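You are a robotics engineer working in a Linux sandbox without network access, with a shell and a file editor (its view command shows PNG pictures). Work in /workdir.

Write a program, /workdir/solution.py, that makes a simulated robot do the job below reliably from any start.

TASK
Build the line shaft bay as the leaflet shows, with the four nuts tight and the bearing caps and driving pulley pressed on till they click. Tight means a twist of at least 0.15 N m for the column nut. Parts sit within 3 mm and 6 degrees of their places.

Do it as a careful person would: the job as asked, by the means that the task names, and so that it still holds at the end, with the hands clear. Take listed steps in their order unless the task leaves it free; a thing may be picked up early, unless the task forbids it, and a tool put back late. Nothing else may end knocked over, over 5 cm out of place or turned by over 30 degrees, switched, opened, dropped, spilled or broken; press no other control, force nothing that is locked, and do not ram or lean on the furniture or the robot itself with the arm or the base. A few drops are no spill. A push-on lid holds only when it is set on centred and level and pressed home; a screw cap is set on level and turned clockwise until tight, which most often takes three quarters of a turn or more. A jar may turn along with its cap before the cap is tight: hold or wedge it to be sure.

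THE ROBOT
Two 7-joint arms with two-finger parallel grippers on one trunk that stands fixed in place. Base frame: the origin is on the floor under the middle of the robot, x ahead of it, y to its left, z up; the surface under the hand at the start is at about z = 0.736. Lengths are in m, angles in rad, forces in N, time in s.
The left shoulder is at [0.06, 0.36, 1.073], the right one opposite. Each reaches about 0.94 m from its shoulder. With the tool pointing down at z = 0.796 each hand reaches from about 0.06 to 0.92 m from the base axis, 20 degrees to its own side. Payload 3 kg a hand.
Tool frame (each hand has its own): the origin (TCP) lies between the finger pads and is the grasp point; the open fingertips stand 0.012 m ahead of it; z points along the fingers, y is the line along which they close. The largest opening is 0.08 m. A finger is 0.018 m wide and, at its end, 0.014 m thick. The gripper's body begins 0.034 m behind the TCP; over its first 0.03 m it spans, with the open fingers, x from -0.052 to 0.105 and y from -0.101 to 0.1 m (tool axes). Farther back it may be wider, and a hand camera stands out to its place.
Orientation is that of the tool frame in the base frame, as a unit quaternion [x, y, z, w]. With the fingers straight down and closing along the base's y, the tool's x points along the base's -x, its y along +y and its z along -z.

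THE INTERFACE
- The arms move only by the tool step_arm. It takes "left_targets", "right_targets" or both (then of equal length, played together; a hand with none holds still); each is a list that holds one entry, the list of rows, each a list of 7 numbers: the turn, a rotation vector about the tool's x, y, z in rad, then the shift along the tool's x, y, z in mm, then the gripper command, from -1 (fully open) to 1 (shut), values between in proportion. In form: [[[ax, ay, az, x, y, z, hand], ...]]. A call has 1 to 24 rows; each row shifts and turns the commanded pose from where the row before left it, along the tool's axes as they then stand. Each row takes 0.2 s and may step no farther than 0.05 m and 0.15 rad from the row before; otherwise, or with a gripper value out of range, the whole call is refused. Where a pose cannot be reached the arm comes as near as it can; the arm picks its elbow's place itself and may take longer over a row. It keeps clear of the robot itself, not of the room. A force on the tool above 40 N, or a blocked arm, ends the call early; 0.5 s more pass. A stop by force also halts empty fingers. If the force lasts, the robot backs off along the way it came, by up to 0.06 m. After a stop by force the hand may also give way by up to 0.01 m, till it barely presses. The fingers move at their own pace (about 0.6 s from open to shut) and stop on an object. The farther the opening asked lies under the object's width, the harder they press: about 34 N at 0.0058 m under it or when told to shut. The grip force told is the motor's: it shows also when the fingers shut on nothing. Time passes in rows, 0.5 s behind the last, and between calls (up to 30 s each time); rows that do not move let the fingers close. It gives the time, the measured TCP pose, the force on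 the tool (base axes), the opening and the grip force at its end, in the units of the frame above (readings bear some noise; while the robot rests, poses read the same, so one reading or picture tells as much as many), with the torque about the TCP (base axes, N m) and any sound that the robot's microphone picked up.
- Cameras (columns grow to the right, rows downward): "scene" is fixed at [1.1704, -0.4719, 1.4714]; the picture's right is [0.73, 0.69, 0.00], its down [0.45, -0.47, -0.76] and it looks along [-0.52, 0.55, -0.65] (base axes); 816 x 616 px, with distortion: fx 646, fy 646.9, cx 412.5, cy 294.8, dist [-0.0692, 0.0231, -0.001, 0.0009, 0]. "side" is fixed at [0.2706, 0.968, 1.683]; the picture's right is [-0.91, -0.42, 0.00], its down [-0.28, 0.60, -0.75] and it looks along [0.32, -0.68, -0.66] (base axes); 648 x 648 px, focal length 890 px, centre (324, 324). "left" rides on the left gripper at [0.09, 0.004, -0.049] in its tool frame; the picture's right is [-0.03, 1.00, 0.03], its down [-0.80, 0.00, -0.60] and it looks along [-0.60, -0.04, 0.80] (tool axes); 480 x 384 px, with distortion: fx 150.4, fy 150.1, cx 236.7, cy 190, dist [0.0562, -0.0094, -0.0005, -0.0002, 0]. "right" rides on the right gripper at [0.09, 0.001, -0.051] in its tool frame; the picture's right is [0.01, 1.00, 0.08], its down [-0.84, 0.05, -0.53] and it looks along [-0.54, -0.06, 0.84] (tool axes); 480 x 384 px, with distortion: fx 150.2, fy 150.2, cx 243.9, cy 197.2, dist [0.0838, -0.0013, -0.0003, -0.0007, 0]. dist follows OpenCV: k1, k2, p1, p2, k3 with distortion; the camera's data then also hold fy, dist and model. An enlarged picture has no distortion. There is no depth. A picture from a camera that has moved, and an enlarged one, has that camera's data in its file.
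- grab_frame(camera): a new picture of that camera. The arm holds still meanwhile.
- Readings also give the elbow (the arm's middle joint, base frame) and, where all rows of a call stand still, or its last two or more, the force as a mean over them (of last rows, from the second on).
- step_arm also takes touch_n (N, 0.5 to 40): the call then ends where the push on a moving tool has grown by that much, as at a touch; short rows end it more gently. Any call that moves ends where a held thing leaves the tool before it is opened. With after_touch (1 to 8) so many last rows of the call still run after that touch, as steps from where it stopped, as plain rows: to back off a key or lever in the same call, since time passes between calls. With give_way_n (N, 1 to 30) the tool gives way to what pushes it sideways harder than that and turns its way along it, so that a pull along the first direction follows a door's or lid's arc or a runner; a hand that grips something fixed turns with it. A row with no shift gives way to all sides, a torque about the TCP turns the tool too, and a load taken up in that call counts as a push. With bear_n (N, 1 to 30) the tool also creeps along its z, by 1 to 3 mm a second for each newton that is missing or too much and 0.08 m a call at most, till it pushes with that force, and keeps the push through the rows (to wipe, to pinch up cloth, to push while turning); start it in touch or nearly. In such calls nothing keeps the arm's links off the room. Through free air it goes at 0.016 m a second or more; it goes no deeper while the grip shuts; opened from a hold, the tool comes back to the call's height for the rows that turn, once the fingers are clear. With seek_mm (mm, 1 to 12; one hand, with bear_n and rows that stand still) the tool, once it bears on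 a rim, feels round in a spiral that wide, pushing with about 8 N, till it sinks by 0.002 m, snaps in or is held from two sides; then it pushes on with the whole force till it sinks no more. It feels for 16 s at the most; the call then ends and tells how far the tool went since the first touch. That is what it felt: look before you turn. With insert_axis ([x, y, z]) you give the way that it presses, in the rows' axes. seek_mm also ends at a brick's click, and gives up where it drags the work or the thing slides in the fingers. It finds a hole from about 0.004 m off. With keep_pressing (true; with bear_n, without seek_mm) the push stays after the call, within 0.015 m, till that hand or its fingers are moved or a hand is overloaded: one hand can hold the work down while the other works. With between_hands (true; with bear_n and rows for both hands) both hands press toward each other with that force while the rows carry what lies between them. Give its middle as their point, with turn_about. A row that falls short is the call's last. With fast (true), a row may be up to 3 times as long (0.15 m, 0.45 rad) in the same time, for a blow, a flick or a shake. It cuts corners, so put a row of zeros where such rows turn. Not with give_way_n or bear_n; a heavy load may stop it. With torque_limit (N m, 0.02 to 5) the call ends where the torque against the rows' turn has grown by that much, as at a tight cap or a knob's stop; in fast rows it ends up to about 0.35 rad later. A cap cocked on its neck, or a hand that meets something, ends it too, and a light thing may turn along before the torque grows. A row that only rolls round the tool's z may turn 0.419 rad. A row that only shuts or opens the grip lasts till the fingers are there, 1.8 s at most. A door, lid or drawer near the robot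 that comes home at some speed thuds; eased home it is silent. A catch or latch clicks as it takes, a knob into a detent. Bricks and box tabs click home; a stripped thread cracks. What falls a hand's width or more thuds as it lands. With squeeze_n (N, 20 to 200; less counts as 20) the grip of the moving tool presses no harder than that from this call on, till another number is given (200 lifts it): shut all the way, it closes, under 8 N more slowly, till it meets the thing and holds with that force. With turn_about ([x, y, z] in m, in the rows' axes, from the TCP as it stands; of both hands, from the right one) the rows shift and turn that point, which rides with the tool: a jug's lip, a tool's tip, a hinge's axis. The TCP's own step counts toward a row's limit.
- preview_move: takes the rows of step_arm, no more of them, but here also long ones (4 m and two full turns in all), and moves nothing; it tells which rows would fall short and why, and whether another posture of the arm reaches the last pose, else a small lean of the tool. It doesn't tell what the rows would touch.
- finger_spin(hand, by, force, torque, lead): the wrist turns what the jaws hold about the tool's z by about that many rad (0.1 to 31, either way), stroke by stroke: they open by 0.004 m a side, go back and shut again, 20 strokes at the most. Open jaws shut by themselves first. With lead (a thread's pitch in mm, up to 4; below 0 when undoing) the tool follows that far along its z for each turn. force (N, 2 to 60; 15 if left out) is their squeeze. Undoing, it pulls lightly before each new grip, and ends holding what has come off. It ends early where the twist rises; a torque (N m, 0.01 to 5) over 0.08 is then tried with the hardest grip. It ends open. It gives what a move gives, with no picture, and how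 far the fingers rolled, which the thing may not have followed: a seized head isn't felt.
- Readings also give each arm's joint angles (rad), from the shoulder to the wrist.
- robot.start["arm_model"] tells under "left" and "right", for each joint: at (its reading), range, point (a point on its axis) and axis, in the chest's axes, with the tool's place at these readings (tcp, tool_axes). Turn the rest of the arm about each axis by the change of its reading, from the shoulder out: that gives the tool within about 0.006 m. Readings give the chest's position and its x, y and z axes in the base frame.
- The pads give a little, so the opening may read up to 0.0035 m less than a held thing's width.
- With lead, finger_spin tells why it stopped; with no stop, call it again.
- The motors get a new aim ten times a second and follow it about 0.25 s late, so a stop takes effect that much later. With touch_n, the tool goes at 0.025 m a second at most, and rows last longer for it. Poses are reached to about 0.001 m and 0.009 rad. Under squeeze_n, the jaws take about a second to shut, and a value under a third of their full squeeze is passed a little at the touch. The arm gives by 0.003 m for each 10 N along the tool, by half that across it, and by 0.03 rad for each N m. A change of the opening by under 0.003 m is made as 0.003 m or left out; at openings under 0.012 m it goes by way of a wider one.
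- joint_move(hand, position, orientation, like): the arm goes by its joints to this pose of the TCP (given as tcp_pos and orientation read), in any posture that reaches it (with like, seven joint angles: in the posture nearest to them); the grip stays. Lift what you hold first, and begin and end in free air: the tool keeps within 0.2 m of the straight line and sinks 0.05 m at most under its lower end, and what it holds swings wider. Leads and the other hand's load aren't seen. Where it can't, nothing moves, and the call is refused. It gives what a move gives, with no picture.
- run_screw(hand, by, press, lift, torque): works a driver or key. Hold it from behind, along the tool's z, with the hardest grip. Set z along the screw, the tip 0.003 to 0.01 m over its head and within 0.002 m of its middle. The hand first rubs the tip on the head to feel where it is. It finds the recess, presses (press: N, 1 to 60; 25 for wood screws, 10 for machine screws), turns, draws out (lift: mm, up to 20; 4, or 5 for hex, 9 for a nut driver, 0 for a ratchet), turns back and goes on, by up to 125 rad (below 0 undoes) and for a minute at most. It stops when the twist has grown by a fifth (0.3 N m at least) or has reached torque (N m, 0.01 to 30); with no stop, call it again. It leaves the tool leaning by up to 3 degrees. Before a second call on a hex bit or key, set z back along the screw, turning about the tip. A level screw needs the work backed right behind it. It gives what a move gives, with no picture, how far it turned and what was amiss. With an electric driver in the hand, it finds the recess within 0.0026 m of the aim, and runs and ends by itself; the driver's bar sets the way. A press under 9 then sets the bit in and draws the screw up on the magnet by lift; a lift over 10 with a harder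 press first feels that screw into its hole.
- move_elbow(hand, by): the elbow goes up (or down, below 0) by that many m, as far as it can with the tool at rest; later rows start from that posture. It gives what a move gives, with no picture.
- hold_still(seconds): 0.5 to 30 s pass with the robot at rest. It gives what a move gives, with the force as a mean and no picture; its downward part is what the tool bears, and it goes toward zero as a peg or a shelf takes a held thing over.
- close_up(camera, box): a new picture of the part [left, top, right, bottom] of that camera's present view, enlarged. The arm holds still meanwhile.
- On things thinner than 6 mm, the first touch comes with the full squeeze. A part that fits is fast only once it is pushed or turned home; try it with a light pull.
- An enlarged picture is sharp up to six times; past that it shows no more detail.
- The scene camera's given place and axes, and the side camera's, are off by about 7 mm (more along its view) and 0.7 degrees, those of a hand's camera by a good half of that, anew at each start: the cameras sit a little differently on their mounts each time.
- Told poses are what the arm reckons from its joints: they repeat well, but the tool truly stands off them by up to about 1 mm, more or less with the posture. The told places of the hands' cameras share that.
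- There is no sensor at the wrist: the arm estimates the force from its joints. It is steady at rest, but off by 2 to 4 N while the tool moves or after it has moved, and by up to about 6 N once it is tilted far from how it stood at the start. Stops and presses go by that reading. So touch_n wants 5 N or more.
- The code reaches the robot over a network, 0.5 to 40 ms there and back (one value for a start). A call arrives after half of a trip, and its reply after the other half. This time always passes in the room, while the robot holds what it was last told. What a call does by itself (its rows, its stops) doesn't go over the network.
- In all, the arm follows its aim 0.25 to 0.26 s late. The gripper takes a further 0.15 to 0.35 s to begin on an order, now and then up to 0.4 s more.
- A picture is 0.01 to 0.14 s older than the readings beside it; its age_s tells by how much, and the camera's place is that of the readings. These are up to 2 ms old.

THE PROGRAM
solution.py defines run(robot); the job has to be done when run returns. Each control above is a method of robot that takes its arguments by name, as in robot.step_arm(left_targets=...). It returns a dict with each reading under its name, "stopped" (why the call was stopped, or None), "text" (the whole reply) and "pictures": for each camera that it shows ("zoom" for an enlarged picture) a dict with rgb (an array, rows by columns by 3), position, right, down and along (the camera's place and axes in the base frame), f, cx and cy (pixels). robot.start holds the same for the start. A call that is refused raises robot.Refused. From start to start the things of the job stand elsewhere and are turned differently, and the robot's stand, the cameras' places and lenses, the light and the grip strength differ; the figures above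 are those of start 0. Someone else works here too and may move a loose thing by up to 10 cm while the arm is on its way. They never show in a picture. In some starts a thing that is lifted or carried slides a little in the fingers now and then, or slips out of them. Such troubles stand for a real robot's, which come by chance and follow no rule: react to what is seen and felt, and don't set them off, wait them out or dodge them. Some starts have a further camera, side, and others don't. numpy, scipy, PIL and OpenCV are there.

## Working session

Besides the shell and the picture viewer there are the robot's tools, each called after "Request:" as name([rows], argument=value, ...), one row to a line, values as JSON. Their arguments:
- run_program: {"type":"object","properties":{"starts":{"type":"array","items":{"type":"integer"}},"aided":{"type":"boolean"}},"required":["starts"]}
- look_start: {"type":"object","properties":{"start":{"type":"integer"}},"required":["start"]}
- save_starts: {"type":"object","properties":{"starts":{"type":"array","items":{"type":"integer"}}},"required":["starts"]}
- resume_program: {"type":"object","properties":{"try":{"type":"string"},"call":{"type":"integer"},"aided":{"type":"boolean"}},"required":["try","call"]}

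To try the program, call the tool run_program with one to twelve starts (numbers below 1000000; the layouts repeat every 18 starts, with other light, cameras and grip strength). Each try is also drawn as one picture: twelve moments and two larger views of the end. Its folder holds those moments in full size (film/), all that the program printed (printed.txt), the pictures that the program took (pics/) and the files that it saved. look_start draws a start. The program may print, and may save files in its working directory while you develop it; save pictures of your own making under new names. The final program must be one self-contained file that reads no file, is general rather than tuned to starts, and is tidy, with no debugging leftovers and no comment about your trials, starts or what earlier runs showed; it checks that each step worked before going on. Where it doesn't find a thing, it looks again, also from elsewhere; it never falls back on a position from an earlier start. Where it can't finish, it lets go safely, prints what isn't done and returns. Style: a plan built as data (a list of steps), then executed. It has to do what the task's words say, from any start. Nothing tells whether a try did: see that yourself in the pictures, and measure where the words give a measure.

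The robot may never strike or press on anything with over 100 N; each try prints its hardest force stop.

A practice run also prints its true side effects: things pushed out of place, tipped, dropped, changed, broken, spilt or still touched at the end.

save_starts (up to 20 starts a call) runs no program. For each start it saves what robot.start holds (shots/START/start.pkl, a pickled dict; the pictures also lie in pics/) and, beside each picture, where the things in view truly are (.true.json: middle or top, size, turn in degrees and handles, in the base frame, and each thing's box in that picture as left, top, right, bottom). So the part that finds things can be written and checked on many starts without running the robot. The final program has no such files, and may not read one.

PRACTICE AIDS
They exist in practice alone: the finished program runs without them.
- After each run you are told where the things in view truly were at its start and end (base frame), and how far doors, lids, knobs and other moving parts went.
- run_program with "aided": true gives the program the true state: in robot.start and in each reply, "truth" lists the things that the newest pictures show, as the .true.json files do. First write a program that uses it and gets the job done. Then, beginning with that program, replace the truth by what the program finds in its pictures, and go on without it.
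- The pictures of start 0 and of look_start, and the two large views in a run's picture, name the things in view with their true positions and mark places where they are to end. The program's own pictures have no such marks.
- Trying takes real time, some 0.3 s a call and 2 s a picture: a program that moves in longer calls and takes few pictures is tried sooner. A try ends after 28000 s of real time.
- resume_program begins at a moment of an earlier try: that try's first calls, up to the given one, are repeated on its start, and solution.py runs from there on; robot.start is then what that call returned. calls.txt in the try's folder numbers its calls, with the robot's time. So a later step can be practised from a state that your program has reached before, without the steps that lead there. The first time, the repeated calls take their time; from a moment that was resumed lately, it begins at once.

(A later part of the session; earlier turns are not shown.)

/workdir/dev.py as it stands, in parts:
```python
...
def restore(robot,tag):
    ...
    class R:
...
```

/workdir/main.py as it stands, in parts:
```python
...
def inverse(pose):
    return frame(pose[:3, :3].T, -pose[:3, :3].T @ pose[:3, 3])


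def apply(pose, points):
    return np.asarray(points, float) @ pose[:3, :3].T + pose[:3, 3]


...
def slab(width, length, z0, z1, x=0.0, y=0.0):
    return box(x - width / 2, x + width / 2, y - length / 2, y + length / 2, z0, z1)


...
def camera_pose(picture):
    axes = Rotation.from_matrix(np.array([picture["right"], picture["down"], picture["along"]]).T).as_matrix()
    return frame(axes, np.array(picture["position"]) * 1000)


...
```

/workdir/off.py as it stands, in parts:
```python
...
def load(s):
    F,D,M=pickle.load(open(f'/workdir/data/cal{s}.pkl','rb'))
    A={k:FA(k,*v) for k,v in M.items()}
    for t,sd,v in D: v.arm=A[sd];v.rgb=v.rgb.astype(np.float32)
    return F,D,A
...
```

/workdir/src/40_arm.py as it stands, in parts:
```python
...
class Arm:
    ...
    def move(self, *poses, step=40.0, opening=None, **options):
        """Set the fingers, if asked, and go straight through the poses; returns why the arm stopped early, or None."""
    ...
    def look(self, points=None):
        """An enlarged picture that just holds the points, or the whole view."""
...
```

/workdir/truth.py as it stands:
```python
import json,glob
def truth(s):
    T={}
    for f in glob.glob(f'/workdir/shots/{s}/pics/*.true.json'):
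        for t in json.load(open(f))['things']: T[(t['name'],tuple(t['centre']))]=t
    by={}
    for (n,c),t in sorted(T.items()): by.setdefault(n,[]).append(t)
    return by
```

View /workdir/runs/017_start1/film.png

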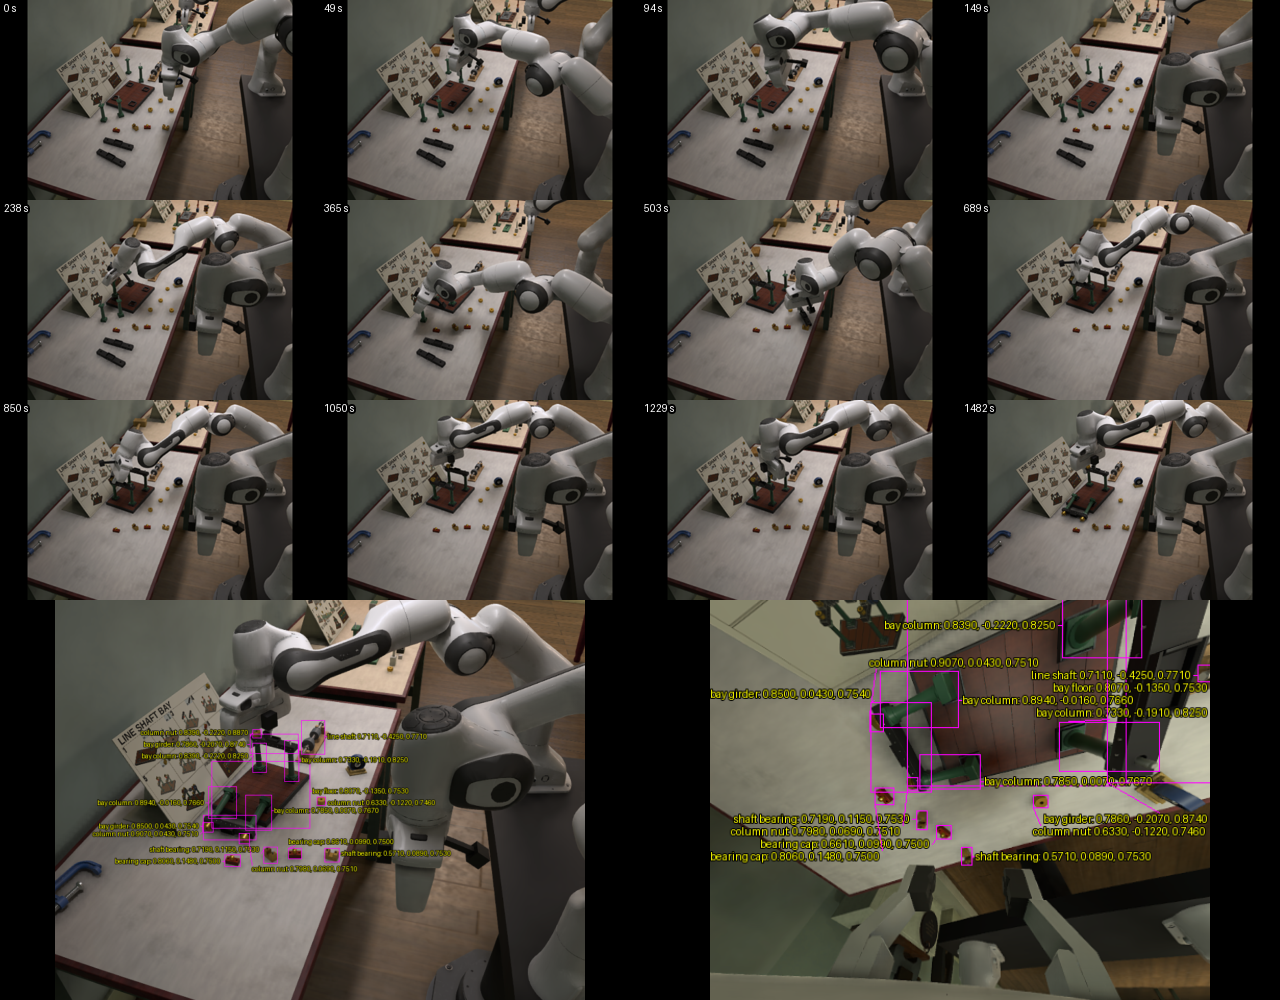

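```bash
cd /workdir && cat > lg.sh <<'EOF'
#!/bin/bash
# lg.sh run from to : compact log between call numbers
awk -v a=$2 -v b=$3 '/^#/{n=substr($1,2)+0} n>=a && n<=b' runs/$1/log.txt | sed 's/<run_plan//; s/<run / /; s/  */ /g; s/<fetch<place//; s/\[ /[/g; s/ \]/]/g' | cut -c1-${4:-170}
EOF
chmod +x lg.sh; grep -n '^==\|^!!' runs/017_start1/log.txt | grep -v ===== | cut -c1-80; ./lg.sh 017_start1 140 225
```

```text
153:== saved 0 call 141 real 123
179:!! the column slipped out of the fingers
236:== saved 1 call 219 real 182
273:== saved 2 call 254 real 209
318:== saved 3 call 297 real 243
337:!! the column slipped out of the fingers
387:== saved 4 call 360 real 292
457:== saved 5 call 435 real 357
533:== saved 6 call 516 real 426
576:== saved 7 call 557 real 467
722:== saved 8 call 689 real 860
741:!! the nut slipped out of the fingers
795:== saved 9 call 760 real 928
865:== saved 10 call 816 real 1206
907:== saved 11 call 856 real 1246
975:!! the nut is not to be seen in its seat
985:!! the nut is not to be seen in its seat
995:!! the nut is not to be seen in its seat
997:!!!! gave up
#142 t171 step l go<travel<take p[683.4 20.5 1047.5] F[1.4 -0.5 1.3] M-0.23 g80.0 
#143 t175 step l go<travel<take p[400.6 431.1 1044.3] F[2.6 0.4 0.7] M-0.05 g80.0 
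#144 t176 step l go<travel<take p[400.5 429.5 1048.4] F[2.1 0.8 0.1] M-0.10 g80.0 
#145 t179 step r go<travel<take p[787.5 -301.6 1050.8] F[0.3 1.3 0.7] M-0.13 g80.0 
#146 t182 step r go<travel<take p[788.1 -299.3 923.5] F[-0.6 0.6 1.] M-0.04 g80.0 
#147 t183 step r take p[788.1 -299.2 923.5] F[-0.8 0.4 1.] M-0.04 g46.1 
#148 t184 hold r look<sight<take p[788.1 -299.2 923.5] F[-0.8 0.4 1.1] M-0.03 g46.1 
 fit60 sight<take<fetch COLUMN met 0.77 len 342 x [-0.27 -0.19 0.5 0. 0. -0.24]
 fit61 sight<take<fetch COLUMN met 0.77 len 342 x [-0.26 -0.18 0.5 0. 0. -4.06]
 fit62 sight<take<fetch COLUMN met 0.78 len 342 x [-0.28 -0.2 0.51 0. 0. 3.56]
#150 t185 step r take p[788.7 -301.7 879.9] F[-0.7 -0.5 1.] M-0.06 g46.1 
#151 t186 hold r look<sight<take p[788.7 -301.8 880.1] F[-0.7 -0.5 0.9] M-0.03 g46.1 
 fit63 sight<take<fetch COLUMN met 0.76 len 688 x [-0.14 0.06 0.03 0. 0. 0.22]
#153 t188 step r arrive<take<fetch p[788.6 -301.2 843.6] F[-0.4 0.8 1.1] M0.00 g46.1 
#154 t188 hold r arrive<take<fetch p[788.7 -301.2 843.8] F[-0.3 0.8 1.] M0.00 g46.1 
#155 t189 step r arrive<take<fetch p[788.6 -300.6 845.7] F[-0.6 0.7 -0.6] M-0.02 g46.1 
#156 t190 hold r arrive<take<fetch p[788.5 -300.9 845.2] F[-0.8 1. -0.2] M-0.08 g46.1 
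#157 t191 step r arrive<take<fetch p[788.5 -300.9 845.2] F[-0.9 1.2 -0.1] M-0.09 g46.1 
#158 t192 hold r arrive<take<fetch p[788.5 -300.9 845.2] F[-0.8 1.1 -0.2] M-0.09 g46.1 
#159 t193 step r arrive<take<fetch p[788.6 -300.9 843.8] F[-1.1 1.2 0.] M-0.21 g46.1 
#160 t194 hold r arrive<take<fetch p[788.7 -300.7 844.1] F[-1. 1.5 -0.1] M-0.20 g46.1 
#161 t196 step r take p[788.5 -300. 844.] F[1.4 1.8 0.7] M-0.12 g23.5 
#162 t197 hold r take p[788.5 -300. 844.] F[1.4 1.8 0.6] M-0.12 g23.5 
#163 t198 step r take p[788.7 -300.3 869.] F[0.5 -0.8 -1.] M-0.18 g5.5 stopped in row 3 (right hand): the held thing left the tool; the commanded pose is now the measured
!! the column slipped out of the fingers
#164 t200 step r recover p[788.4 -300.5 909.2] F[1.1 0.6 0.8] M-0.10 g13.6 
#165 t201 step r go<travel<stands p[788.1 -300.7 1037.4] F[-1. 0.5 -0.8] M-0.17 g13.6 
#166 t204 step r go<travel<stands p[740.4 -279.6 1037.5] F[0. 0.2 -0.6] M-0.14 g13.6 
#167 t205 step r stands<find_parts<recover p[740.9 -279.6 1037.6] F[0.7 0. 0.7] M-0.08 g79.5 
#168 t206 hold r look<scan<find_parts p[740.9 -279.6 1037.6] F[0.6 0. 0.7] M-0.08 g79.5 
#170 t208 step r go<travel<stands p[650.5 -279.2 1036.9] F[0. 1.6 -0.9] M-0.01 g79.5 
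#171 t209 hold r look<scan<find_parts p[650.6 -278.9 1037.5] F[0.6 0.8 -1.1] M-0.08 g79.5 
 fit64 identify<scan<find_parts COLUMN met 0.84 len 382 x [-0.49 -0.21 0.25 0. 0. 3.01]
 fit65 identify<scan<find_parts COLUMN met 0.83 len 382 x [-0.49 -0.21 0.24 0. 0. -4.33]
 fit66 identify<scan<find_parts COLUMN met 0.83 len 382 x [0.94 -0.21 0.26 0. 0. -11.66]
#174 t214 step r go<travel<take p[787.8 -301.8 1036.8] F[-0.4 0.8 -1.3] M-0.14 g79.5 
#175 t216 step r go<travel<take p[787.8 -300.8 924.2] F[0.1 -0.6 0.8] M0.01 g79.5 
#176 t217 step r take p[788. -301.8 924.1] F[-0.5 -0.7 0.3] M-0.11 g45.5 
#177 t218 hold r look<sight<take p[788. -301.8 924.2] F[-0.5 -0.7 0.3] M-0.11 g45.5 
 fit67 sight<take<fetch COLUMN met 0.76 len 342 x [-0.4 -0.04 0.28 0. 0. -0.03]
 fit68 sight<take<fetch COLUMN met 0.77 len 342 x [-0.41 -0.05 0.31 0. 0. 3.76]
 fit69 sight<take<fetch COLUMN met 0.76 len 342 x [-0.39 -0.04 0.26 0. 0. -3.83]
#179 t219 step r take p[788.2 -300.9 880.4] F[-0.6 1.5 -1.5] M-0.17 g45.5 
#180 t220 hold r look<sight<take p[788.2 -301.1 880.1] F[-0.2 1.4 -1.3] M-0.13 g45.5 
 fit70 sight<take<fetch COLUMN met 0.77 len 689 x [0.08 -0.02 -0.14 0. 0. 0.2]
#182 t222 step r arrive<take<fetch p[789.1 -300.4 844.6] F[-0.5 1. 0.6] M-0.09 g45.5 
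#183 t222 hold r arrive<take<fetch p[789. -300.6 844.6] F[-0.6 0.9 0.3] M-0.09 g45.5 
#184 t223 step r arrive<take<fetch p[789.1 -300.4 843.7] F[-0.5 1.2 -0.2] M-0.07 g45.5 
#185 t224 hold r arrive<take<fetch p[789.1 -300.5 843.8] F[-0.6 1.1 -0.2] M-0.06 g45.5 
#186 t225 step r arrive<take<fetch p[789.1 -300.5 844.2] F[-0.6 0.1 0.2] M-0.03 g45.5 
#187 t226 hold r arrive<take<fetch p[789.2 -300.7 844.2] F[-0.7 0.2 -0.2] M0.00 g45.5 
#188 t227 step r arrive<take<fetch p[789.2 -300.7 844.2] F[-0.6 0.1 -0.1] M0.00 g45.5 
#189 t228 hold r arrive<take<fetch p[789.2 -300.7 844.2] F[-0.7 0.1 -0.1] M0.00 g45.5 
#190 t229 step r take p[789.2 -300.7 844.2] F[-0.7 0.4 -0.1] M0.00 g23.5 
#191 t230 hold r take p[789.2 -300.7 844.2] F[-0.8 0.3 0.] M0.00 g23.5 
#192 t231 step r take p[788.3 -300.7 869.4] F[0.5 2. -0.9] M-0.22 g23.5 
#193 t232 hold r sight_held<take<fetch p[788.4 -300.7 869.5] F[0.4 1.9 -0.8] M-0.23 g23.5 
 fit71 sight_held<take<fetch COLUMN met 0.74 len 480 x [-0.07 -0.94 -0.15 0.03 -0.23 -0.22]
#196 t233 step r go<travel<place p[788.5 -300.7 924.5] F[-1.2 1. -1.4] M-0.16 g23.5 
#197 t235 step r go<travel<place p[880.4 -51. 924.1] F[-0.6 0.9 -0.4] M-0.06 g23.5 
#198 t236 hold r look<sight_floor<place p[880.6 -51.4 924.] F[-0.3 1.1 0.] M-0.14 g23.5 
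 fit72 sight_floor<place DECK met 0.83 len 501 x [0.17 -0.31 0. 0. 0. 0.11]
 fit73 sight_seat<place DECK met 0.69 len 235 x [0.16 -0.04 -0.02 0. 0. 0.]
#201 t238 step r place p[881.3 -77.5 884.9] F[-1.3 1. -0.6] M-0.08 g23.5 
#202 t239 hold r sight_held<place p[881.3 -77.3 884.3] F[-0.1 0.7 -0.7] M-0.10 g23.5 
 fit74 sight_held<place COLUMN met 0.76 len 492 x [0.47 -0.19 -0.29 -0.18 0.38 0.13]
 fit75 sight_seat<place DECK met 0.76 len 315 x [0.05 -0.24 0.44 0. 0. 0.]
#206 t240 step r arrive<place p[882.2 -76.6 876.5] F[0.4 2.1 -1.1] M-0.17 g23.5 
#207 t241 hold r arrive<place p[882.3 -76.7 876.1] F[1.3 2.3 -1.5] M-0.24 g23.5 
#208 t241 step r arrive<place p[882.4 -76.7 876.1] F[1.3 2.3 -1.5] M-0.24 g23.5 
#209 t242 hold r arrive<place p[882.3 -76.7 876.1] F[1.2 2.2 -1.6] M-0.25 g23.5 
#210 t243 step r arrive<place p[881.7 -77.7 876.3] F[-1.6 1.8 0.4] M-0.21 g23.5 
#211 t244 hold r arrive<place p[881.8 -77.6 876.8] F[-0.8 1.4 0.] M-0.23 g23.5 
#212 t245 step r arrive<place p[881.8 -77.6 876.8] F[-0.9 1.5 -0.5] M-0.22 g23.5 
#213 t246 hold r arrive<place p[881.7 -77.7 876.4] F[-1.1 1.6 -0.5] M-0.22 g23.5 
#214 t247 step r place {'touch_n': 7} p[881.4 -76.8 864.2] F[-1.2 1. 1.6] M0.05 g23.5 
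#215 t248 step r place {'bear_n': 12} p[881.7 -76.7 864.2] F[-3.4 -1.1 10.3] M0.04 g23.5 
#216 t250 step r release<place p[881.6 -76.7 864.1] F[-1.2 1. 2.1] M0.05 g30.7 
#217 t251 step r release<place p[881.7 -77.2 902.5] F[-2. 0.6 -1.4] M-0.11 g30.7 
#218 t252 hold r look<inspect<place p[881.8 -77.2 902.9] F[-1.5 1.4 -0.6] M-0.23 g30.7 
 fit76 inspect<place COLUMN met 0.62 len 184 x [-0.21 0.4 0.42 -0.36 -0.51 0.01]
== saved 1 call 219 real 182
===== 1 place column
#220 t253 step r go<travel<take p[881.3 -76.8 923.2] F[-0.7 1. 0.9] M-0.06 g30.7 
#221 t255 step r go<travel<take p[891.3 -380.6 922.7] F[0.9 0.5 1.5] M-0.07 g30.7 
#222 t256 step r go<travel<take p[893.1 -381.9 924.1] F[-1.5 1.3 0.] M-0.08 g30.7 
#223 t257 step r take p[893. -382.2 923.9] F[-0.3 1.7 -0.8] M-0.02 g45.5 
#224 t258 hold r look<sight<take p[893. -382.2 923.9] F[-0.2 1.7 -0.7] M-0.02 g45.5 
 fit77 sight<take<fetch COLUMN met 0.82 len 337 x [-0.49 -0.13 0.1 0. 0. 0.11]
 fit78 sight<take<fetch COLUMN met 0.82 len 338 x [-0.49 -0.13 0.1 0. 0. -3.73]
 fit79 sight<take<fetch COLUMN met 0.82 len 337 x [0.49 -0.13 0.13 0. 0. 3.96]
```

```bash
cd /workdir && ./lg.sh 017_start1 545 600 130; echo ...; ./lg.sh 017_start1 600 689 | awk '/tighten/{printf "%s%s ", ($0~/g2[0-9]/?"S":"o"), $(NF-1)}'; echo; ./lg.sh 017_start1 680 689 130; ./lg.sh 017_start1 760 816 130 | grep -v arrive | sed 's/ step r tighten//'
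```

```text
#545 t583 hold r arrive<place p[881. -77.1 912.4] F[0.1 0.3 0.6] M-0.10 g22.9 
#546 t583 step r arrive<place p[880.9 -77.2 912.2] F[0.8 0.6 0.8] M-0.06 g22.9 
#547 t584 hold r arrive<place p[880.9 -77.1 912.1] F[0.8 0.6 0.9] M-0.06 g22.9 
#548 t585 step r arrive<place p[882.1 -76.7 911.6] F[0.1 1.2 0.2] M-0.05 g22.9 
#549 t586 hold r arrive<place p[882.1 -76.8 911.7] F[0.2 1. 0.3] M-0.04 g22.9 
#550 t587 step r arrive<place p[881.1 -77. 911.8] F[1.1 0. -0.2] M-0.05 g22.9 
#551 t588 hold r arrive<place p[881.1 -77. 911.7] F[1.1 0. -0.1] M-0.04 g22.9 
#552 t589 step r place {'touch_n': 7} p[881.5 -77.2 903.] F[0.7 -0.7 1.4] M-0.06 g22.9 
#553 t590 step r place {'bear_n': 12} p[881.9 -77.1 902.9] F[-0.6 -0.8 8.6] M-0.09 g22.9 
#554 t592 step r release<place p[881.8 -77.1 902.9] F[0. -0.2 0.3] M-0.08 g30.7 
#555 t593 step r release<place p[881.3 -76.6 941.3] F[1.3 1.3 -1.1] M-0.20 g30.7 
#556 t594 hold r look<inspect<place p[881.4 -76.7 941.] F[1.4 1.4 -1.3] M-0.16 g30.7 
 fit153 inspect<place NUT met 0.84 len 79 x [-0.15 0.17 1.17 -0.16 0.06 0.03]
== saved 7 call 557 real 467
===== 7 tighten nut
#558 t595 step r go<travel<tighten p[881.5 -76.8 945.] F[0.9 1.7 0.2] M-0.07 g30.7 
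#559 t596 step r go<travel<tighten p[881.5 -77.6 945.5] F[-0.2 0.4 1.8] M-0.18 g30.7 
#560 t597 step r tighten p[881.4 -77.3 945.7] F[-0.3 -0.2 0.1] M-0.14 g33.9 
#561 t598 hold r look<locate<tighten p[881.4 -77.3 945.8] F[-0.3 0. 0.] M-0.14 g33.9 
 fit154 locate<tighten NUT met 0.93 len 79 x [-0.2 0.6 0.08 0. 0. 0.]
 fit155 locate<tighten NUT met 0.93 len 79 x [-0.27 0.55 1.83 0. 0. 0.]
 fit156 locate<tighten NUT met 0.92 len 79 x [-0.34 0.47 3.52 0. 0. 0.]
 fit157 locate<tighten NUT met 0.83 len 79 x [-0.45 0.18 4.88 0. 0. 0.]
 fit158 locate<tighten NUT met 0.94 len 79 x [0.22 0.65 -0.45 0. 0. 0.]
#563 t600 step r tighten p[880.7 -77.2 918.5] F[-0.4 0.9 0.1] M-0.21 g33.9 
#564 t601 hold r look<locate<tighten p[880.7 -77.2 918.7] F[-0.3 0.9 0.1] M-0.22 g33.9 
 fit159 locate<tighten NUT met 0.89 len 158 x [-0.17 0.56 0.01 0. 0. 0.]
 fit160 locate<tighten NUT met 0.90 len 158 x [-0.24 0.55 1.87 0. 0. 0.]
 fit161 locate<tighten NUT met 0.91 len 158 x [-0.26 0.54 3.82 0. 0. 0.]
 fit162 locate<tighten NUT met 0.91 len 158 x [-0.28 0.53 5.76 0. 0. 0.]
 fit163 locate<tighten NUT met 0.91 len 158 x [-0.12 0.58 -1.85 0. 0. 0.]
#566 t603 step r tighten p[881. -77.2 920.8] F[-0.5 1.2 -0.2] M-0.16 g33.9 
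#567 t604 step r arrive<tighten p[880.2 -76.5 894.8] F[-0.1 -0.4 0.7] M-0.09 g33.9 
#568 t605 hold r arrive<tighten p[880.3 -76.6 894.6] F[-0.8 0.1 0.4] M-0.09 g33.9 
#569 t607 step r arrive<tighten p[881.3 -76.1 895.6] F[0.5 0.9 0.1] M-0.21 g33.9 
#570 t608 hold r arrive<tighten p[881.3 -76.3 895.5] F[0.4 0.8 0.1] M-0.21 g33.9 
#571 t609 step r arrive<tighten p[880.4 -76.4 894.6] F[1. 1.2 1.2] M-0.22 g33.9 
#572 t610 hold r arrive<tighten p[880.6 -76. 895.1] F[1. -0.8 0.] M-0.03 g33.9 
#573 t610 step r arrive<tighten p[880.6 -76. 895.1] F[1. -0.8 -0.1] M-0.03 g33.9 
#574 t611 hold r arrive<tighten p[880.6 -76. 895.1] F[1. -0.8 -0.2] M-0.03 g33.9 
#575 t614 step r tighten p[881.2 -77.2 895.] F[-1.5 0.6 0.2] M-0.07 g23.5 
#576 t616 step r tighten p[880.3 -76.2 895.] F[-0.3 0.4 -0.4] M-0.08 g33.6 
#577 t619 step r tighten p[881. -77.4 894.] F[1.6 -0.3 1.2] M-0.15 g23.5 
#578 t622 step r tighten p[880.8 -75.1 895.5] F[0.8 0.1 0.4] M-0.03 g33.6 
#579 t624 step r tighten p[880.5 -77.8 894.3] F[-0.1 2.4 0.5] M-0.14 g23.2 
#580 t627 step r tighten p[881.2 -76. 895.3] F[-0.5 0.6 1.5] M-0.03 g33.1 
#581 t629 step r tighten p[880.7 -77.2 894.7] F[0.6 1.1 3.8] M-0.05 g23.5 
#582 t632 step r tighten p[880.4 -76.1 894.2] F[-0.7 -0.8 1.4] M-0.09 g33.6 
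#583 t634 step r tighten p[880.9 -76.7 894.2] F[0.1 1.6 -0.1] M-0.15 g23.5 
#584 t637 step r tighten p[880.4 -76.2 895.4] F[1.9 0.7 1.5] M-0.06 g33.6 
#585 t639 step r tighten p[881.1 -77.4 894.8] F[0.1 -0.1 1.9] M-0.30 g23.2 
#586 t642 step r tighten p[880.5 -76.6 894.1] F[1.6 1.1 0.4] M-0.09 g33.1 
#587 t645 step r tighten p[880.9 -76.3 894.4] F[-0.4 -1.8 -1.1] M-0.11 g23.2 
#588 t649 step r tighten p[880.4 -75.8 895.2] F[0.3 1.5 0.6] M-0.15 g33.1 
#589 t651 step r tighten p[880.8 -77.3 895.1] F[-0.1 0.1 1.7] M-0.25 g23.2 
#590 t654 step r tighten p[881. -76.7 894.] F[0.9 0.7 1.] M-0.06 g33.1 
#591 t656 step r tighten p[880.8 -76.2 894.1] F[0.3 1.2 -0.6] M-0.22 g23.5 
#592 t659 step r tighten p[880.7 -77. 895.9] F[0.5 1.6 -1.] M-0.20 g33.6 
#593 t661 step r tighten p[880.7 -76.3 895.7] F[-0.8 -0.9 2.4] M-0.20 g23.2 
#594 t664 step r tighten p[881. -76.4 894.] F[1.7 1.2 0.2] M-0.13 g33.1 
#595 t666 step r tighten p[880.7 -76.9 893.9] F[0.8 2.2 -0.4] M-0.29 g23.2 
#596 t669 step r tighten p[881.2 -76.7 896.] F[0.1 1.2 -0.5] M-0.13 g33.1 
#597 t671 step r tighten p[880.1 -76.5 895.4] F[-0.1 -0.8 1.6] M-0.19 g22.9 
#598 t674 step r tighten p[880.9 -77.2 893.9] F[-0.5 -0.6 1.3] M-0.06 g33.1 
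#599 t677 step r tighten p[880.7 -75.2 894.3] F[0.2 -0.5 1.3] M-0.09 g23.2 
#600 t679 step r tighten p[880.7 -76.7 894.8] F[0.6 1. 0.7] M-0.24 g33.1 
...
oM-0.24 SM-0.13 oM-0.14 SM-0.18 oM-0.22 SM-0.09 oM-0.14 SM-0.20 oM-0.22 SM-0.12 oM-0.09 SM-0.10 oM-0.11 SM-0.18 oM-0.05 SM-0.17 oM-0.17 SM-0.04 oM-0.13 SM-0.04 oM-0.17 SM-0.12 oM-0.14 SM-0.19 oM-0.12 SM-0.02 oM0.04 SM-0.10 oM-0.18 SM-0.28 oM-0.10 SM-0.22 oM-0.14 SM-0.03 oM-0.05 SM-0.18 oM-0.05 SM-0.11 oM-0.32 SM-0.14 oM-0.21 SM-0.18 oM-0.13 SM-0.25 oM-0.10 SM-0.15 oM-0.20 SM-0.12 oM-0.18 SM-0.22 oM-0.01 SM-0.15 oM-0.19 SM-0.18 oM-0.12 SM-0.20 oM-0.15 SM0.07 oM-0.22 SM-0.07 oM-0.07 SM-0.13 oM-0.22 SM-0.05 oM-0.06 SM-0.25 oM-0.12 SM-0.18 oM0.00 SM0.02 oM-0.01 SM-0.04 oM0.01 SM-0.10 oM-0.08 SM-0.06 oM-0.26 SM-0.12 oM-0.24 SM-0.16 oM-0.08 SM-0.03 oM-0.13 SM-0.07 oM-0.19 SM-0.17 oM0.01 oM-0.03 oM-0.02 o0. o0. o0. o0. o0. 
#680 t885 step r tighten p[881.2 -77.2 894.8] F[-0.8 -0.7 1.2] M-0.08 g33.1 
#681 t888 step r tighten p[880.8 -76.3 894.8] F[-1. 0.2 3.9] M-0.03 g23.2 
#682 t890 step r tighten p[880.8 -77.7 894.] F[1.1 -0.5 -0.9] M-0.13 g33.3 
#683 t893 step r tighten p[880.8 -75.5 894.7] F[-2. 0.2 0.4] M-0.07 g23.2 
#684 t895 step r tighten p[880.7 -76.4 894.7] F[0.5 -0.6 0.1] M-0.19 g33.1 
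#685 t898 step r tighten p[880.4 -76.5 895.1] F[-2.1 1.5 1.7] M-0.17 g23.2 
#686 t900 step r tighten p[881.2 -77.4 895.1] F[0.8 -0.4 0.] M0.01 g33.1 
#687 t901 step r tighten p[881.2 -77.1 923.9] F[1.6 -0.5 -1.3] M-0.03 g33.1 
#688 t902 hold r look<locate<tighten p[881.1 -77.1 924.6] F[1.7 -1. -0.9] M-0.02 g33.1 
 fit164 locate<tighten NUT met 0.93 len 79 x [0.42 0.75 -4.34 0. 0. 0.]
 fit165 locate<tighten NUT met 0.95 len 79 x [0.36 0.71 -2.55 0. 0. 0.]
 fit166 locate<tighten NUT met 0.92 len 79 x [0.1 0.55 -1.54 0. 0. 0.]
 fit167 locate<tighten NUT met 0.84 len 79 x [-0.13 0.42 -0.28 0. 0. 0.]
 fit168 locate<tighten NUT met 0.45 len 79 x [-0.33 0.3 0.43 0. 0. 0.]
== saved 8 call 689 real 860
===== 8 place nut
#761 t986 step r go<travel<tighten p[839.3 -220.7 941.9] F[0.8 -1.1 -0.8] M-0.14 g30.7 
#762 t989 step r go<travel<tighten p[837.9 -221.2 942.] F[-0.1 0.4 0.6] M-0.04 g30.7 
#763 t990 p[837.9 -221.2 942.] F[0.2 0.1 0.1] M-0.07 g33.9 
#764 t992 hold r look<locate<tighten p[837.9 -221.2 942.] F[0.3 0.1 0.1] M-0.08 g33.9 
 fit181 locate<tighten NUT met 0.83 len 80 x [0.12 0.49 0.32 0. 0. 0.]
 fit182 locate<tighten NUT met 0.80 len 80 x [0.08 0.54 2.24 0. 0. 0.]
 fit183 locate<tighten NUT met 0.79 len 80 x [0.01 0.59 4.14 0. 0. 0.]
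 fit184 locate<tighten NUT met 0.30 len 80 x [-0.01 -0.05 -2.48 0. 0. 0.]
 fit185 locate<tighten NUT met 0.82 len 80 x [0.16 0.43 -1.6 0. 0. 0.]
#766 t994 p[839.2 -221.1 918.] F[-0.1 1.4 -0.8] M-0.09 g33.9 
#767 t995 hold r look<locate<tighten p[839.3 -221.2 917.9] F[-0.1 1.5 -0.7] M-0.10 g33.9 
 fit186 locate<tighten NUT met 0.82 len 161 x [0.05 0.53 0.23 0. 0. 0.]
 fit187 locate<tighten NUT met 0.82 len 161 x [0.05 0.56 2.21 0. 0. 0.]
 fit188 locate<tighten NUT met 0.27 len 161 x [-0.07 0.03 -0.98 0. 0. 0.]
 fit189 locate<tighten NUT met 0.26 len 161 x [0.18 -0.1 -0.75 0. 0. 0.]
 fit190 locate<tighten NUT met 0.83 len 161 x [0.04 0.53 -1.77 0. 0. 0.]
#769 t998 p[839.1 -220.7 916.8] F[0.5 -0.4 0.2] M-0.12 g33.9 
#778 t1012 p[837.9 -221.5 891.5] F[-1.9 1.6 0.5] M-0.26 g24.1 
#779 t1017 p[839.2 -220.5 891.7] F[-0.5 0.3 -1.7] M-0.11 g33.1 
#780 t1022 p[838.3 -221.3 892.1] F[-0.4 -0.9 0.2] M-0.27 g23.2 
#781 t1028 p[839.5 -219.8 892.5] F[-0.8 0. -0.7] M-0.12 g33.3 
#782 t1033 p[838. -221.1 891.7] F[-0.6 -0.2 2.5] M-0.15 g24.1 
#783 t1038 p[839.1 -221.8 891.1] F[0.9 -0.5 0.2] M-0.16 g33.1 
#784 t1044 p[838.9 -220.1 892.5] F[1.4 -1.8 1.5] M-0.01 g23.2 
#785 t1050 p[838.8 -221.3 891.4] F[0. 1.2 -0.7] M-0.18 g33.1 
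#786 t1055 p[838.8 -221. 891.1] F[0. -2.7 0.2] M-0.06 g24.1 
#787 t1061 p[839.1 -220.2 892.8] F[0.2 0.8 0.3] M-0.25 g33.1 
#788 t1066 p[838.6 -221.4 892.6] F[0.5 -1.4 3.2] M-0.11 g22.9 
#789 t1072 p[838.7 -220.1 891.2] F[-0.2 0.6 -0.7] M0.00 g32.8 
#790 t1078 p[839.3 -221.4 890.9] F[1.6 -0.9 0.7] M0.03 g24.1 
#791 t1083 p[838.5 -220.1 892.6] F[-0.5 0.2 -1.2] M-0.15 g33.1 
#792 t1089 p[838.8 -221.5 892.2] F[1.1 -0.7 3.3] M-0.11 g22.9 
#793 t1094 p[838.5 -220. 891.4] F[-2.1 1.9 0.2] M-0.22 g32.8 
#794 t1100 p[839. -221.7 891.2] F[0.8 -1.4 0.4] M-0.15 g23.2 
#795 t1105 p[839. -220. 892.2] F[-0.3 -0.1 -0.1] M-0.07 g33.3 
#796 t1111 p[838.7 -221.3 891.8] F[-0.4 -1.1 -0.1] M-0.18 g22.9 
#797 t1116 p[839.1 -220.9 892.] F[0.6 0.6 0.6] M-0.18 g32.8 
#798 t1122 p[838.4 -220.5 891.4] F[1.4 0.4 -0.3] M-0.28 g23.5 
#799 t1127 p[839.1 -221.5 892.] F[-0.7 1.2 -1.1] M-0.20 g33.3 
#800 t1133 p[838.7 -220.4 891.7] F[0.5 -0.4 0.8] M-0.17 g22.9 
#801 t1138 p[839.1 -221.4 891.7] F[-1.6 0.8 0.3] M-0.23 g32.8 
#802 t1144 p[838.8 -220. 891.6] F[0.7 -2.5 0.3] M-0.10 g23.2 
#803 t1149 p[838.6 -221.1 892.1] F[1.2 1.6 0.7] M-0.24 g33.3 
#804 t1155 p[838.3 -220.9 892.2] F[0.9 -1.8 1.6] M0.08 g23.5 
#805 t1160 p[839. -220.3 891.3] F[0.6 0.1 0.8] M-0.15 g33.3 
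#806 t1166 p[838.8 -221.2 891.5] F[0.5 -0.6 0.4] M0.01 g23.2 
#807 t1171 p[839. -220.7 891.7] F[0.5 0.8 -0.1] M-0.08 g33.3 
#808 t1177 p[838.2 -220.8 892.2] F[0.4 1.4 0.5] M0.04 g23.2 
#809 t1182 p[839.2 -220.6 892.5] F[0.8 1.7 -0.2] M-0.19 g33.3 
#810 t1188 p[838.3 -221. 891.5] F[0.8 1. 0.7] M-0.01 g23.2 
#811 t1193 p[839.6 -220.6 891.] F[-0.7 1.9 1.7] M-0.18 g33.1 
#812 t1199 p[838.7 -221.2 892.1] F[0. 1.1 0.5] M-0.02 g23.2 
#813 t1204 p[838.5 -220.7 892.] F[0.6 -0.3 2.] M-0.09 g33.1 
#814 t1205 p[838.3 -220.3 921.9] F[-1. -0.3 2.3] M-0.21 g33.1 
#815 t1206 hold r look<locate<tighten p[838.2 -220.2 921.6] F[-0.2 -0.4 1.9] M-0.24 g33.1 
 fit191 locate<tighten NUT met 0.23 len 80 x [0.03 -0.21 0.98 0. 0. 0.]
 fit192 locate<tighten NUT met 0.88 len 80 x [0.21 -0.16 -3.52 0. 0. 0.]
 fit193 locate<tighten NUT met 0.89 len 80 x [0.16 -0.11 -1.58 0. 0. 0.]
 fit194 locate<tighten NUT met 0.87 len 80 x [0.09 -0.05 0.34 0. 0. 0.]
 fit195 locate<tighten NUT met 0.22 len 80 x [-0.03 -0.21 -0.93 0. 0. 0.]
== saved 10 call 816 real 1206
===== 10 place nut
```

```bash
cd /workdir && ./lg.sh 017_start1 845 910 230 | grep -v 'hold' | sed 's/ step r tighten//'
```

```text
#845 t1235 step r arrive<place p[775.3 -45.4 908.6] F[-1.3 0.9 -0.4] M-0.26 g22.9 
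#847 t1237 step r arrive<place p[775.1 -45.5 908.5] F[0.4 0.5 -0.2] M-0.12 g22.9 
#849 t1239 step r arrive<place p[775.4 -45.4 907.8] F[-0.5 1.3 0.] M-0.20 g22.9 
#851 t1241 step r place {'touch_n': 7} p[775. -44.7 898.9] F[0.7 -1.6 0.1] M-0.12 g22.9 
#852 t1242 step r place {'bear_n': 12} p[775.5 -44.5 898.8] F[-0.9 -2.4 10.7] M-0.03 g22.9 
#853 t1244 step r release<place p[775.4 -44.5 898.8] F[-0.6 -0.7 0.5] M-0.07 g30.7 
#854 t1245 step r release<place p[775.1 -44.5 936.6] F[-1. 0.5 0.8] M-0.15 g30.7 
 fit203 inspect<place NUT met 0.85 len 81 x [-0. -0.19 -0.35 0.42 0.14 -0.]
== saved 11 call 856 real 1246
===== 11 tighten nut
#857 t1247 step r go<travel<tighten p[774.7 -44.5 942.3] F[-0.1 -0.3 -0.4] M-0.23 g30.7 
#858 t1250 step r go<travel<tighten p[775.6 -47. 941.5] F[0.4 0.6 0.4] M-0.30 g30.7 
#859 t1252 p[775.5 -46.4 941.5] F[-0.1 1.2 -0.4] M-0.25 g33.9 
 fit204 locate<tighten NUT met 0.96 len 80 x [-0.2 0.58 0.62 0. 0. 0.]
 fit205 locate<tighten NUT met 0.93 len 80 x [-0.29 0.62 2.52 0. 0. 0.]
 fit206 locate<tighten NUT met 0.22 len 80 x [0.24 0.06 -1.36 0. 0. 0.]
 fit207 locate<tighten NUT met 0.29 len 80 x [0.17 -0.33 -2.65 0. 0. 0.]
 fit208 locate<tighten NUT met 0.97 len 80 x [-0.12 0.52 -1.28 0. 0. 0.]
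#862 t1256 p[775.8 -46.1 917.5] F[-0.6 -1.3 1.] M-0.12 g33.9 
 fit209 locate<tighten NUT met 0.87 len 161 x [-0.57 0.7 0.19 0. 0. 0.]
 fit210 locate<tighten NUT met 0.86 len 161 x [-0.57 0.7 2.19 0. 0. 0.]
 fit211 locate<tighten NUT met 0.27 len 161 x [-0.26 0.19 -1.14 0. 0. 0.]
 fit212 locate<tighten NUT met 0.28 len 161 x [-0.04 0.1 -0.46 0. 0. 0.]
 fit213 locate<tighten NUT met 0.88 len 161 x [-0.56 0.69 -1.8 0. 0. 0.]
#865 t1260 p[774.7 -45.9 917.1] F[-0.1 1.7 0.4] M-0.16 g33.9 
#866 t1261 step r arrive<tighten p[774.3 -46.6 892.6] F[-0.4 0.5 0.5] M-0.19 g33.9 
#868 t1263 step r arrive<tighten p[774.8 -45.8 890.8] F[0. 0.8 -0.3] M-0.19 g33.9 
#870 t1265 step r arrive<tighten p[774.5 -46. 892.2] F[-0.6 1.4 0.] M-0.17 g33.9 
#872 t1271 p[774.9 -45.9 891.5] F[0.6 0.7 -0.3] M-0.09 g24.1 
#873 t1277 p[774.9 -45.4 892.] F[-1.1 1.1 -0.9] M-0.29 g33.1 
#874 t1282 p[774.6 -45.9 891.7] F[1.5 -0.8 0.8] M-0.18 g23.2 
#875 t1288 p[774.9 -45.8 891.9] F[-2.1 2. -0.2] M-0.15 g33.3 
#876 t1294 p[774.9 -46.4 891.4] F[-0.3 0.1 1.3] M-0.18 g24.1 
#877 t1299 p[774.4 -45.2 892.4] F[0. 1.1 -0.1] M-0.31 g33.1 
#878 t1304 p[775. -46.6 892.] F[1.5 -0.4 0.8] M-0.01 g23.5 
#879 t1310 p[774.9 -45.5 891.5] F[0.2 0.6 0.7] M-0.18 g33.3 
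#880 t1316 p[775. -46.4 891.] F[2.1 -0.3 1.6] M-0.10 g24.1 
#881 t1321 p[774.1 -45.3 892.8] F[-1.3 0.7 1.3] M-0.17 g33.1 
#882 t1327 p[775.1 -46. 892.5] F[-1.2 -1.2 3.3] M-0.13 g22.9 
#883 t1332 p[774.5 -45.8 890.9] F[1.4 0.5 -0.5] M-0.09 g33.6 heard: thud
#884 t1338 p[774.4 -45.1 891.5] F[1.1 1.3 0.4] M-0.24 g0.0 
#885 t1343 p[775.1 -46.5 892.7] F[0. 0.3 0.] M-0.26 g33.1 
#886 t1349 p[774.7 -45.9 891.3] F[0. -0.2 -0.2] M-0.16 g0.0 
#887 t1354 p[774.8 -46.1 892.1] F[-0.7 -0.3 0.4] M-0.27 g33.1 
#888 t1360 p[774.6 -45.5 891.1] F[0.7 -0.4 0.8] M-0.19 g0.0 
#889 t1366 p[774.7 -45.8 892.1] F[0. 0.9 0.] M-0.23 g33.1 
#890 t1372 p[775.2 -45.3 891.8] F[-0.6 -0.4 0.4] M-0.06 g0.0 
#891 t1377 p[774.7 -46.2 892.2] F[2.2 0.9 -2.2] M-0.17 g33.1 
#892 t1383 p[774. -46.5 890.9] F[0. 0.6 1.3] M-0.07 g0.0 
#893 t1389 p[775.1 -45.5 893.1] F[0.7 0.1 1.4] M-0.18 g33.1 
#894 t1395 p[775.4 -45.9 891.3] F[0.6 -0.1 0.1] M-0.19 g0.0 
#895 t1400 p[774.6 -45.4 892.2] F[0.2 -1.4 -1.] M-0.15 g33.1 
#896 t1406 p[775.2 -46.8 891.6] F[0. 0.1 -0.6] M-0.12 g0.0 
#897 t1412 p[774.5 -45.8 891.3] F[1. 1.4 0.4] M-0.07 g33.1 
#898 t1417 p[774.3 -45.5 891.7] F[0.2 -0.2 -0.3] M-0.23 g0.0 
#899 t1423 p[774.5 -45.3 892.6] F[0.3 1.1 0.6] M-0.15 g33.1 
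#900 t1428 p[774.8 -46.4 891.5] F[-0.3 0.5 0.7] M-0.24 g0.0 
#901 t1434 p[774.9 -45.1 891.7] F[0.4 0.8 0.6] M-0.20 g33.1 
#902 t1440 p[775. -46. 891.4] F[0.2 -0.2 -0.3] M-0.21 g0.0 
#903 t1445 p[774.5 -46.6 892.4] F[-0.5 0.2 -0.1] M-0.21 g33.1 
#904 t1451 p[775. -45.7 891.1] F[0.3 -0.2 -0.8] M-0.09 g0.0 
#905 t1456 p[774.8 -45.5 892.3] F[0.1 0.4 -0.7] M-0.12 g33.1 
#906 t1462 p[774.5 -46.4 890.9] F[0.1 -0.2 0.3] M0.05 g0.0 
#907 t1468 p[774.9 -45.4 892.5] F[-0.3 3.4 -0.3] M-0.10 g33.1 
#908 t1468 p[775.1 -45.5 922.8] F[0.9 -0.1 -0.4] M-0.13 g33.1 
 fit214 locate<tighten NUT met 0.05 len 80 x [-0.03 -0.11 -0.75 0. 0. 0.]
 fit215 locate<tighten NUT met 0.05 len 80 x [-0.11 0.04 0.92 0. 0. 0.]
 fit216 locate<tighten NUT met 0.03 len 80 x [-0.17 -0.01 1.08 0. 0. 0.]
 fit217 locate<tighten NUT met 0.03 len 80 x [0.03 0.03 -0. 0. 0. 0.]
 fit218 locate<tighten NUT met 0.06 len 80 x [-0.1 -0.15 0.14 0. 0. 0.]
!! the nut is not to be seen in its seat
```

```bash
cd /workdir && ls -l --time-style=full-iso runs/016_start0/log.txt runs/016_start7/log.txt runs/016_start0/ov/001.png runs/016_start7/ov/001.png | awk '{print $7,$9}'; sed -n '880,884p' runs/017_start1/calls.txt | cut -c1-150
cat > solution.py <<'EOF'
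import sys
sys.path.insert(0,'/workdir')
from dev import *
def run(robot):
    B=restore(robot,'11');b=B.bench;L,R=B.arms;R.opening=0
    s0=pickle.load(open('/workdir/shots/1/start.pkl','rb'))
    def shot(tag):
        for cam in ('scene','side'):
            if cam not in s0['pictures']: continue
            P=s0['pictures'][cam];q=apply(inverse(camera_pose(P))@b.floor,[(-75,-30,90)])[0];u=q[:2]/q[2]*P['f']+(P['cx'],P['cy'])
            r=robot.close_up(camera=cam,box=[int(x) for x in (u[0]-90,u[1]-70,u[0]+90,u[1]+70)]);cv2.imwrite(f'{tag}_{cam}.png',r['pictures']['zoom']['rgb'][...,::-1])
        cv2.imwrite(f'{tag}_hand.png',R.look(apply(R.pose,slab(70,70,-10,50))).rgb[...,::-1])
        cv2.imwrite(f'{tag}_wide.png',R.look().rgb[...,::-1])
    shot('a');R.move(opening=33);shot('b')
EOF
```

```text
05:24:30.046111357 runs/016_start0/log.txt
05:22:33.890106457 runs/016_start0/ov/001.png
05:24:11.466110573 runs/016_start7/log.txt
05:22:34.198106470 runs/016_start7/ov/001.png
880 1315.6 s step_arm
881 1321.1 s step_arm
882 1326.7 s step_arm
883 1332.2 s step_arm
884 1337.7 s step_arm
```

Request:
resume_program(try="017_start1", call=882)

```text
start 1: the program ran to its end; ended at 1329 s after 10 calls; force stops 0; side effects: none; picture: runs/018_start1/film.png
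truly, at the start (base frame, m): bay floor middle [0.807, -0.135, 0.753], turned -106.0 degrees; bay column middle [0.818, 0.034, 0.805], turned -53.0 degrees; bay column middle [0.893, 0.085, 0.805], turned -89.0 degrees; bay column middle [0.788, -0.302, 0.805], turned -71.0 degrees; bay column middle [0.892, -0.383, 0.805], turned -109.0 degrees; bay girder middle [0.77, 0.234, 0.749], turned -99.0 degrees; shaft bearing middle [0.571, 0.089, 0.753], turned 80.0 degrees; bay girder middle [0.778, 0.319, 0.749], turned -111.0 degrees; shaft bearing middle [0.719, 0.115, 0.753], turned 52.0 degrees; line shaft middle [0.711, -0.425, 0.771], turned 172.0 degrees; column nut middle [0.633, -0.122, 0.746], turned -104.0 degrees; column nut middle [0.673, -0.032, 0.746], turned -66.0 degrees; column nut middle [0.561, -0.047, 0.746], turned -101.0 degrees; column nut middle [0.612, -0.238, 0.746], turned -118.0 degrees; bearing cap middle [0.661, 0.099, 0.75], turned -80.0 degrees; bearing cap middle [0.806, 0.148, 0.75], turned -94.0 degrees
truly, at the end (base frame, m): bay floor middle [0.807, -0.135, 0.753], turned -106.0 degrees; bay column middle [0.775, -0.047, 0.825], turned -18.0 degrees; bay column middle [0.733, -0.191, 0.825], turned -106.0 degrees; bay column middle [0.881, -0.078, 0.825], turned -107.0 degrees; bay column middle [0.839, -0.222, 0.825], turned -18.0 degrees; bay girder middle [0.786, -0.207, 0.874], turned 74.0 degrees; shaft bearing middle [0.571, 0.089, 0.753], turned 80.0 degrees; bay girder middle [0.827, -0.063, 0.874], turned 74.0 degrees; shaft bearing middle [0.719, 0.115, 0.753], turned 52.0 degrees; line shaft middle [0.711, -0.425, 0.771], turned 172.0 degrees; column nut middle [0.633, -0.122, 0.746], turned -104.0 degrees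; column nut middle [0.839, -0.222, 0.887], turned -95.0 degrees; column nut middle [0.881, -0.078, 0.887], turned -18.0 degrees; column nut middle [0.775, -0.047, 0.89], turned 0.0 degrees; bearing cap middle [0.661, 0.099, 0.75], turned -80.0 degrees; bearing cap middle [0.806, 0.148, 0.75], turned -94.0 degrees
[ WARN:0@1112.885] global loadsave.cpp:1063 imwrite_ Unsupported depth image for selected encoder is fallbacked to CV_8U.
```

```bash
cd /workdir && ls runs/018_start1/*.png && cat runs/018_start1/log.txt | cut -c1-150 && python - <<'EOF'
import cv2,numpy as np,glob
ims=[]
for t in 'ab':
    row=[cv2.resize(cv2.imread(f),(560,448)) for f in sorted(glob.glob(f'/workdir/runs/018_start1/{t}_*.png')) if 'wide' not in f]
    ims.append(np.hstack(row))
cv2.imwrite('/workdir/v/a.png',np.vstack(ims))
EOF
```

```text
runs/018_start1/a_hand.png
runs/018_start1/a_scene.png
runs/018_start1/a_side.png
runs/018_start1/a_wide.png
runs/018_start1/b_hand.png
runs/018_start1/b_scene.png
runs/018_start1/b_side.png
runs/018_start1/b_wide.png
runs/018_start1/film.png
#859 t1328 step r run<_run_code<_run_module_as_main  p[774.6 -46.  890.9] F[-0.5  1.3 -1.4] M-0.20 g32.8 
#860 t1329 hold r look<shot<run  p[774.8 -45.9 891.5] F[-0.5  1.3 -1.3] M-0.19 g32.8 
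```

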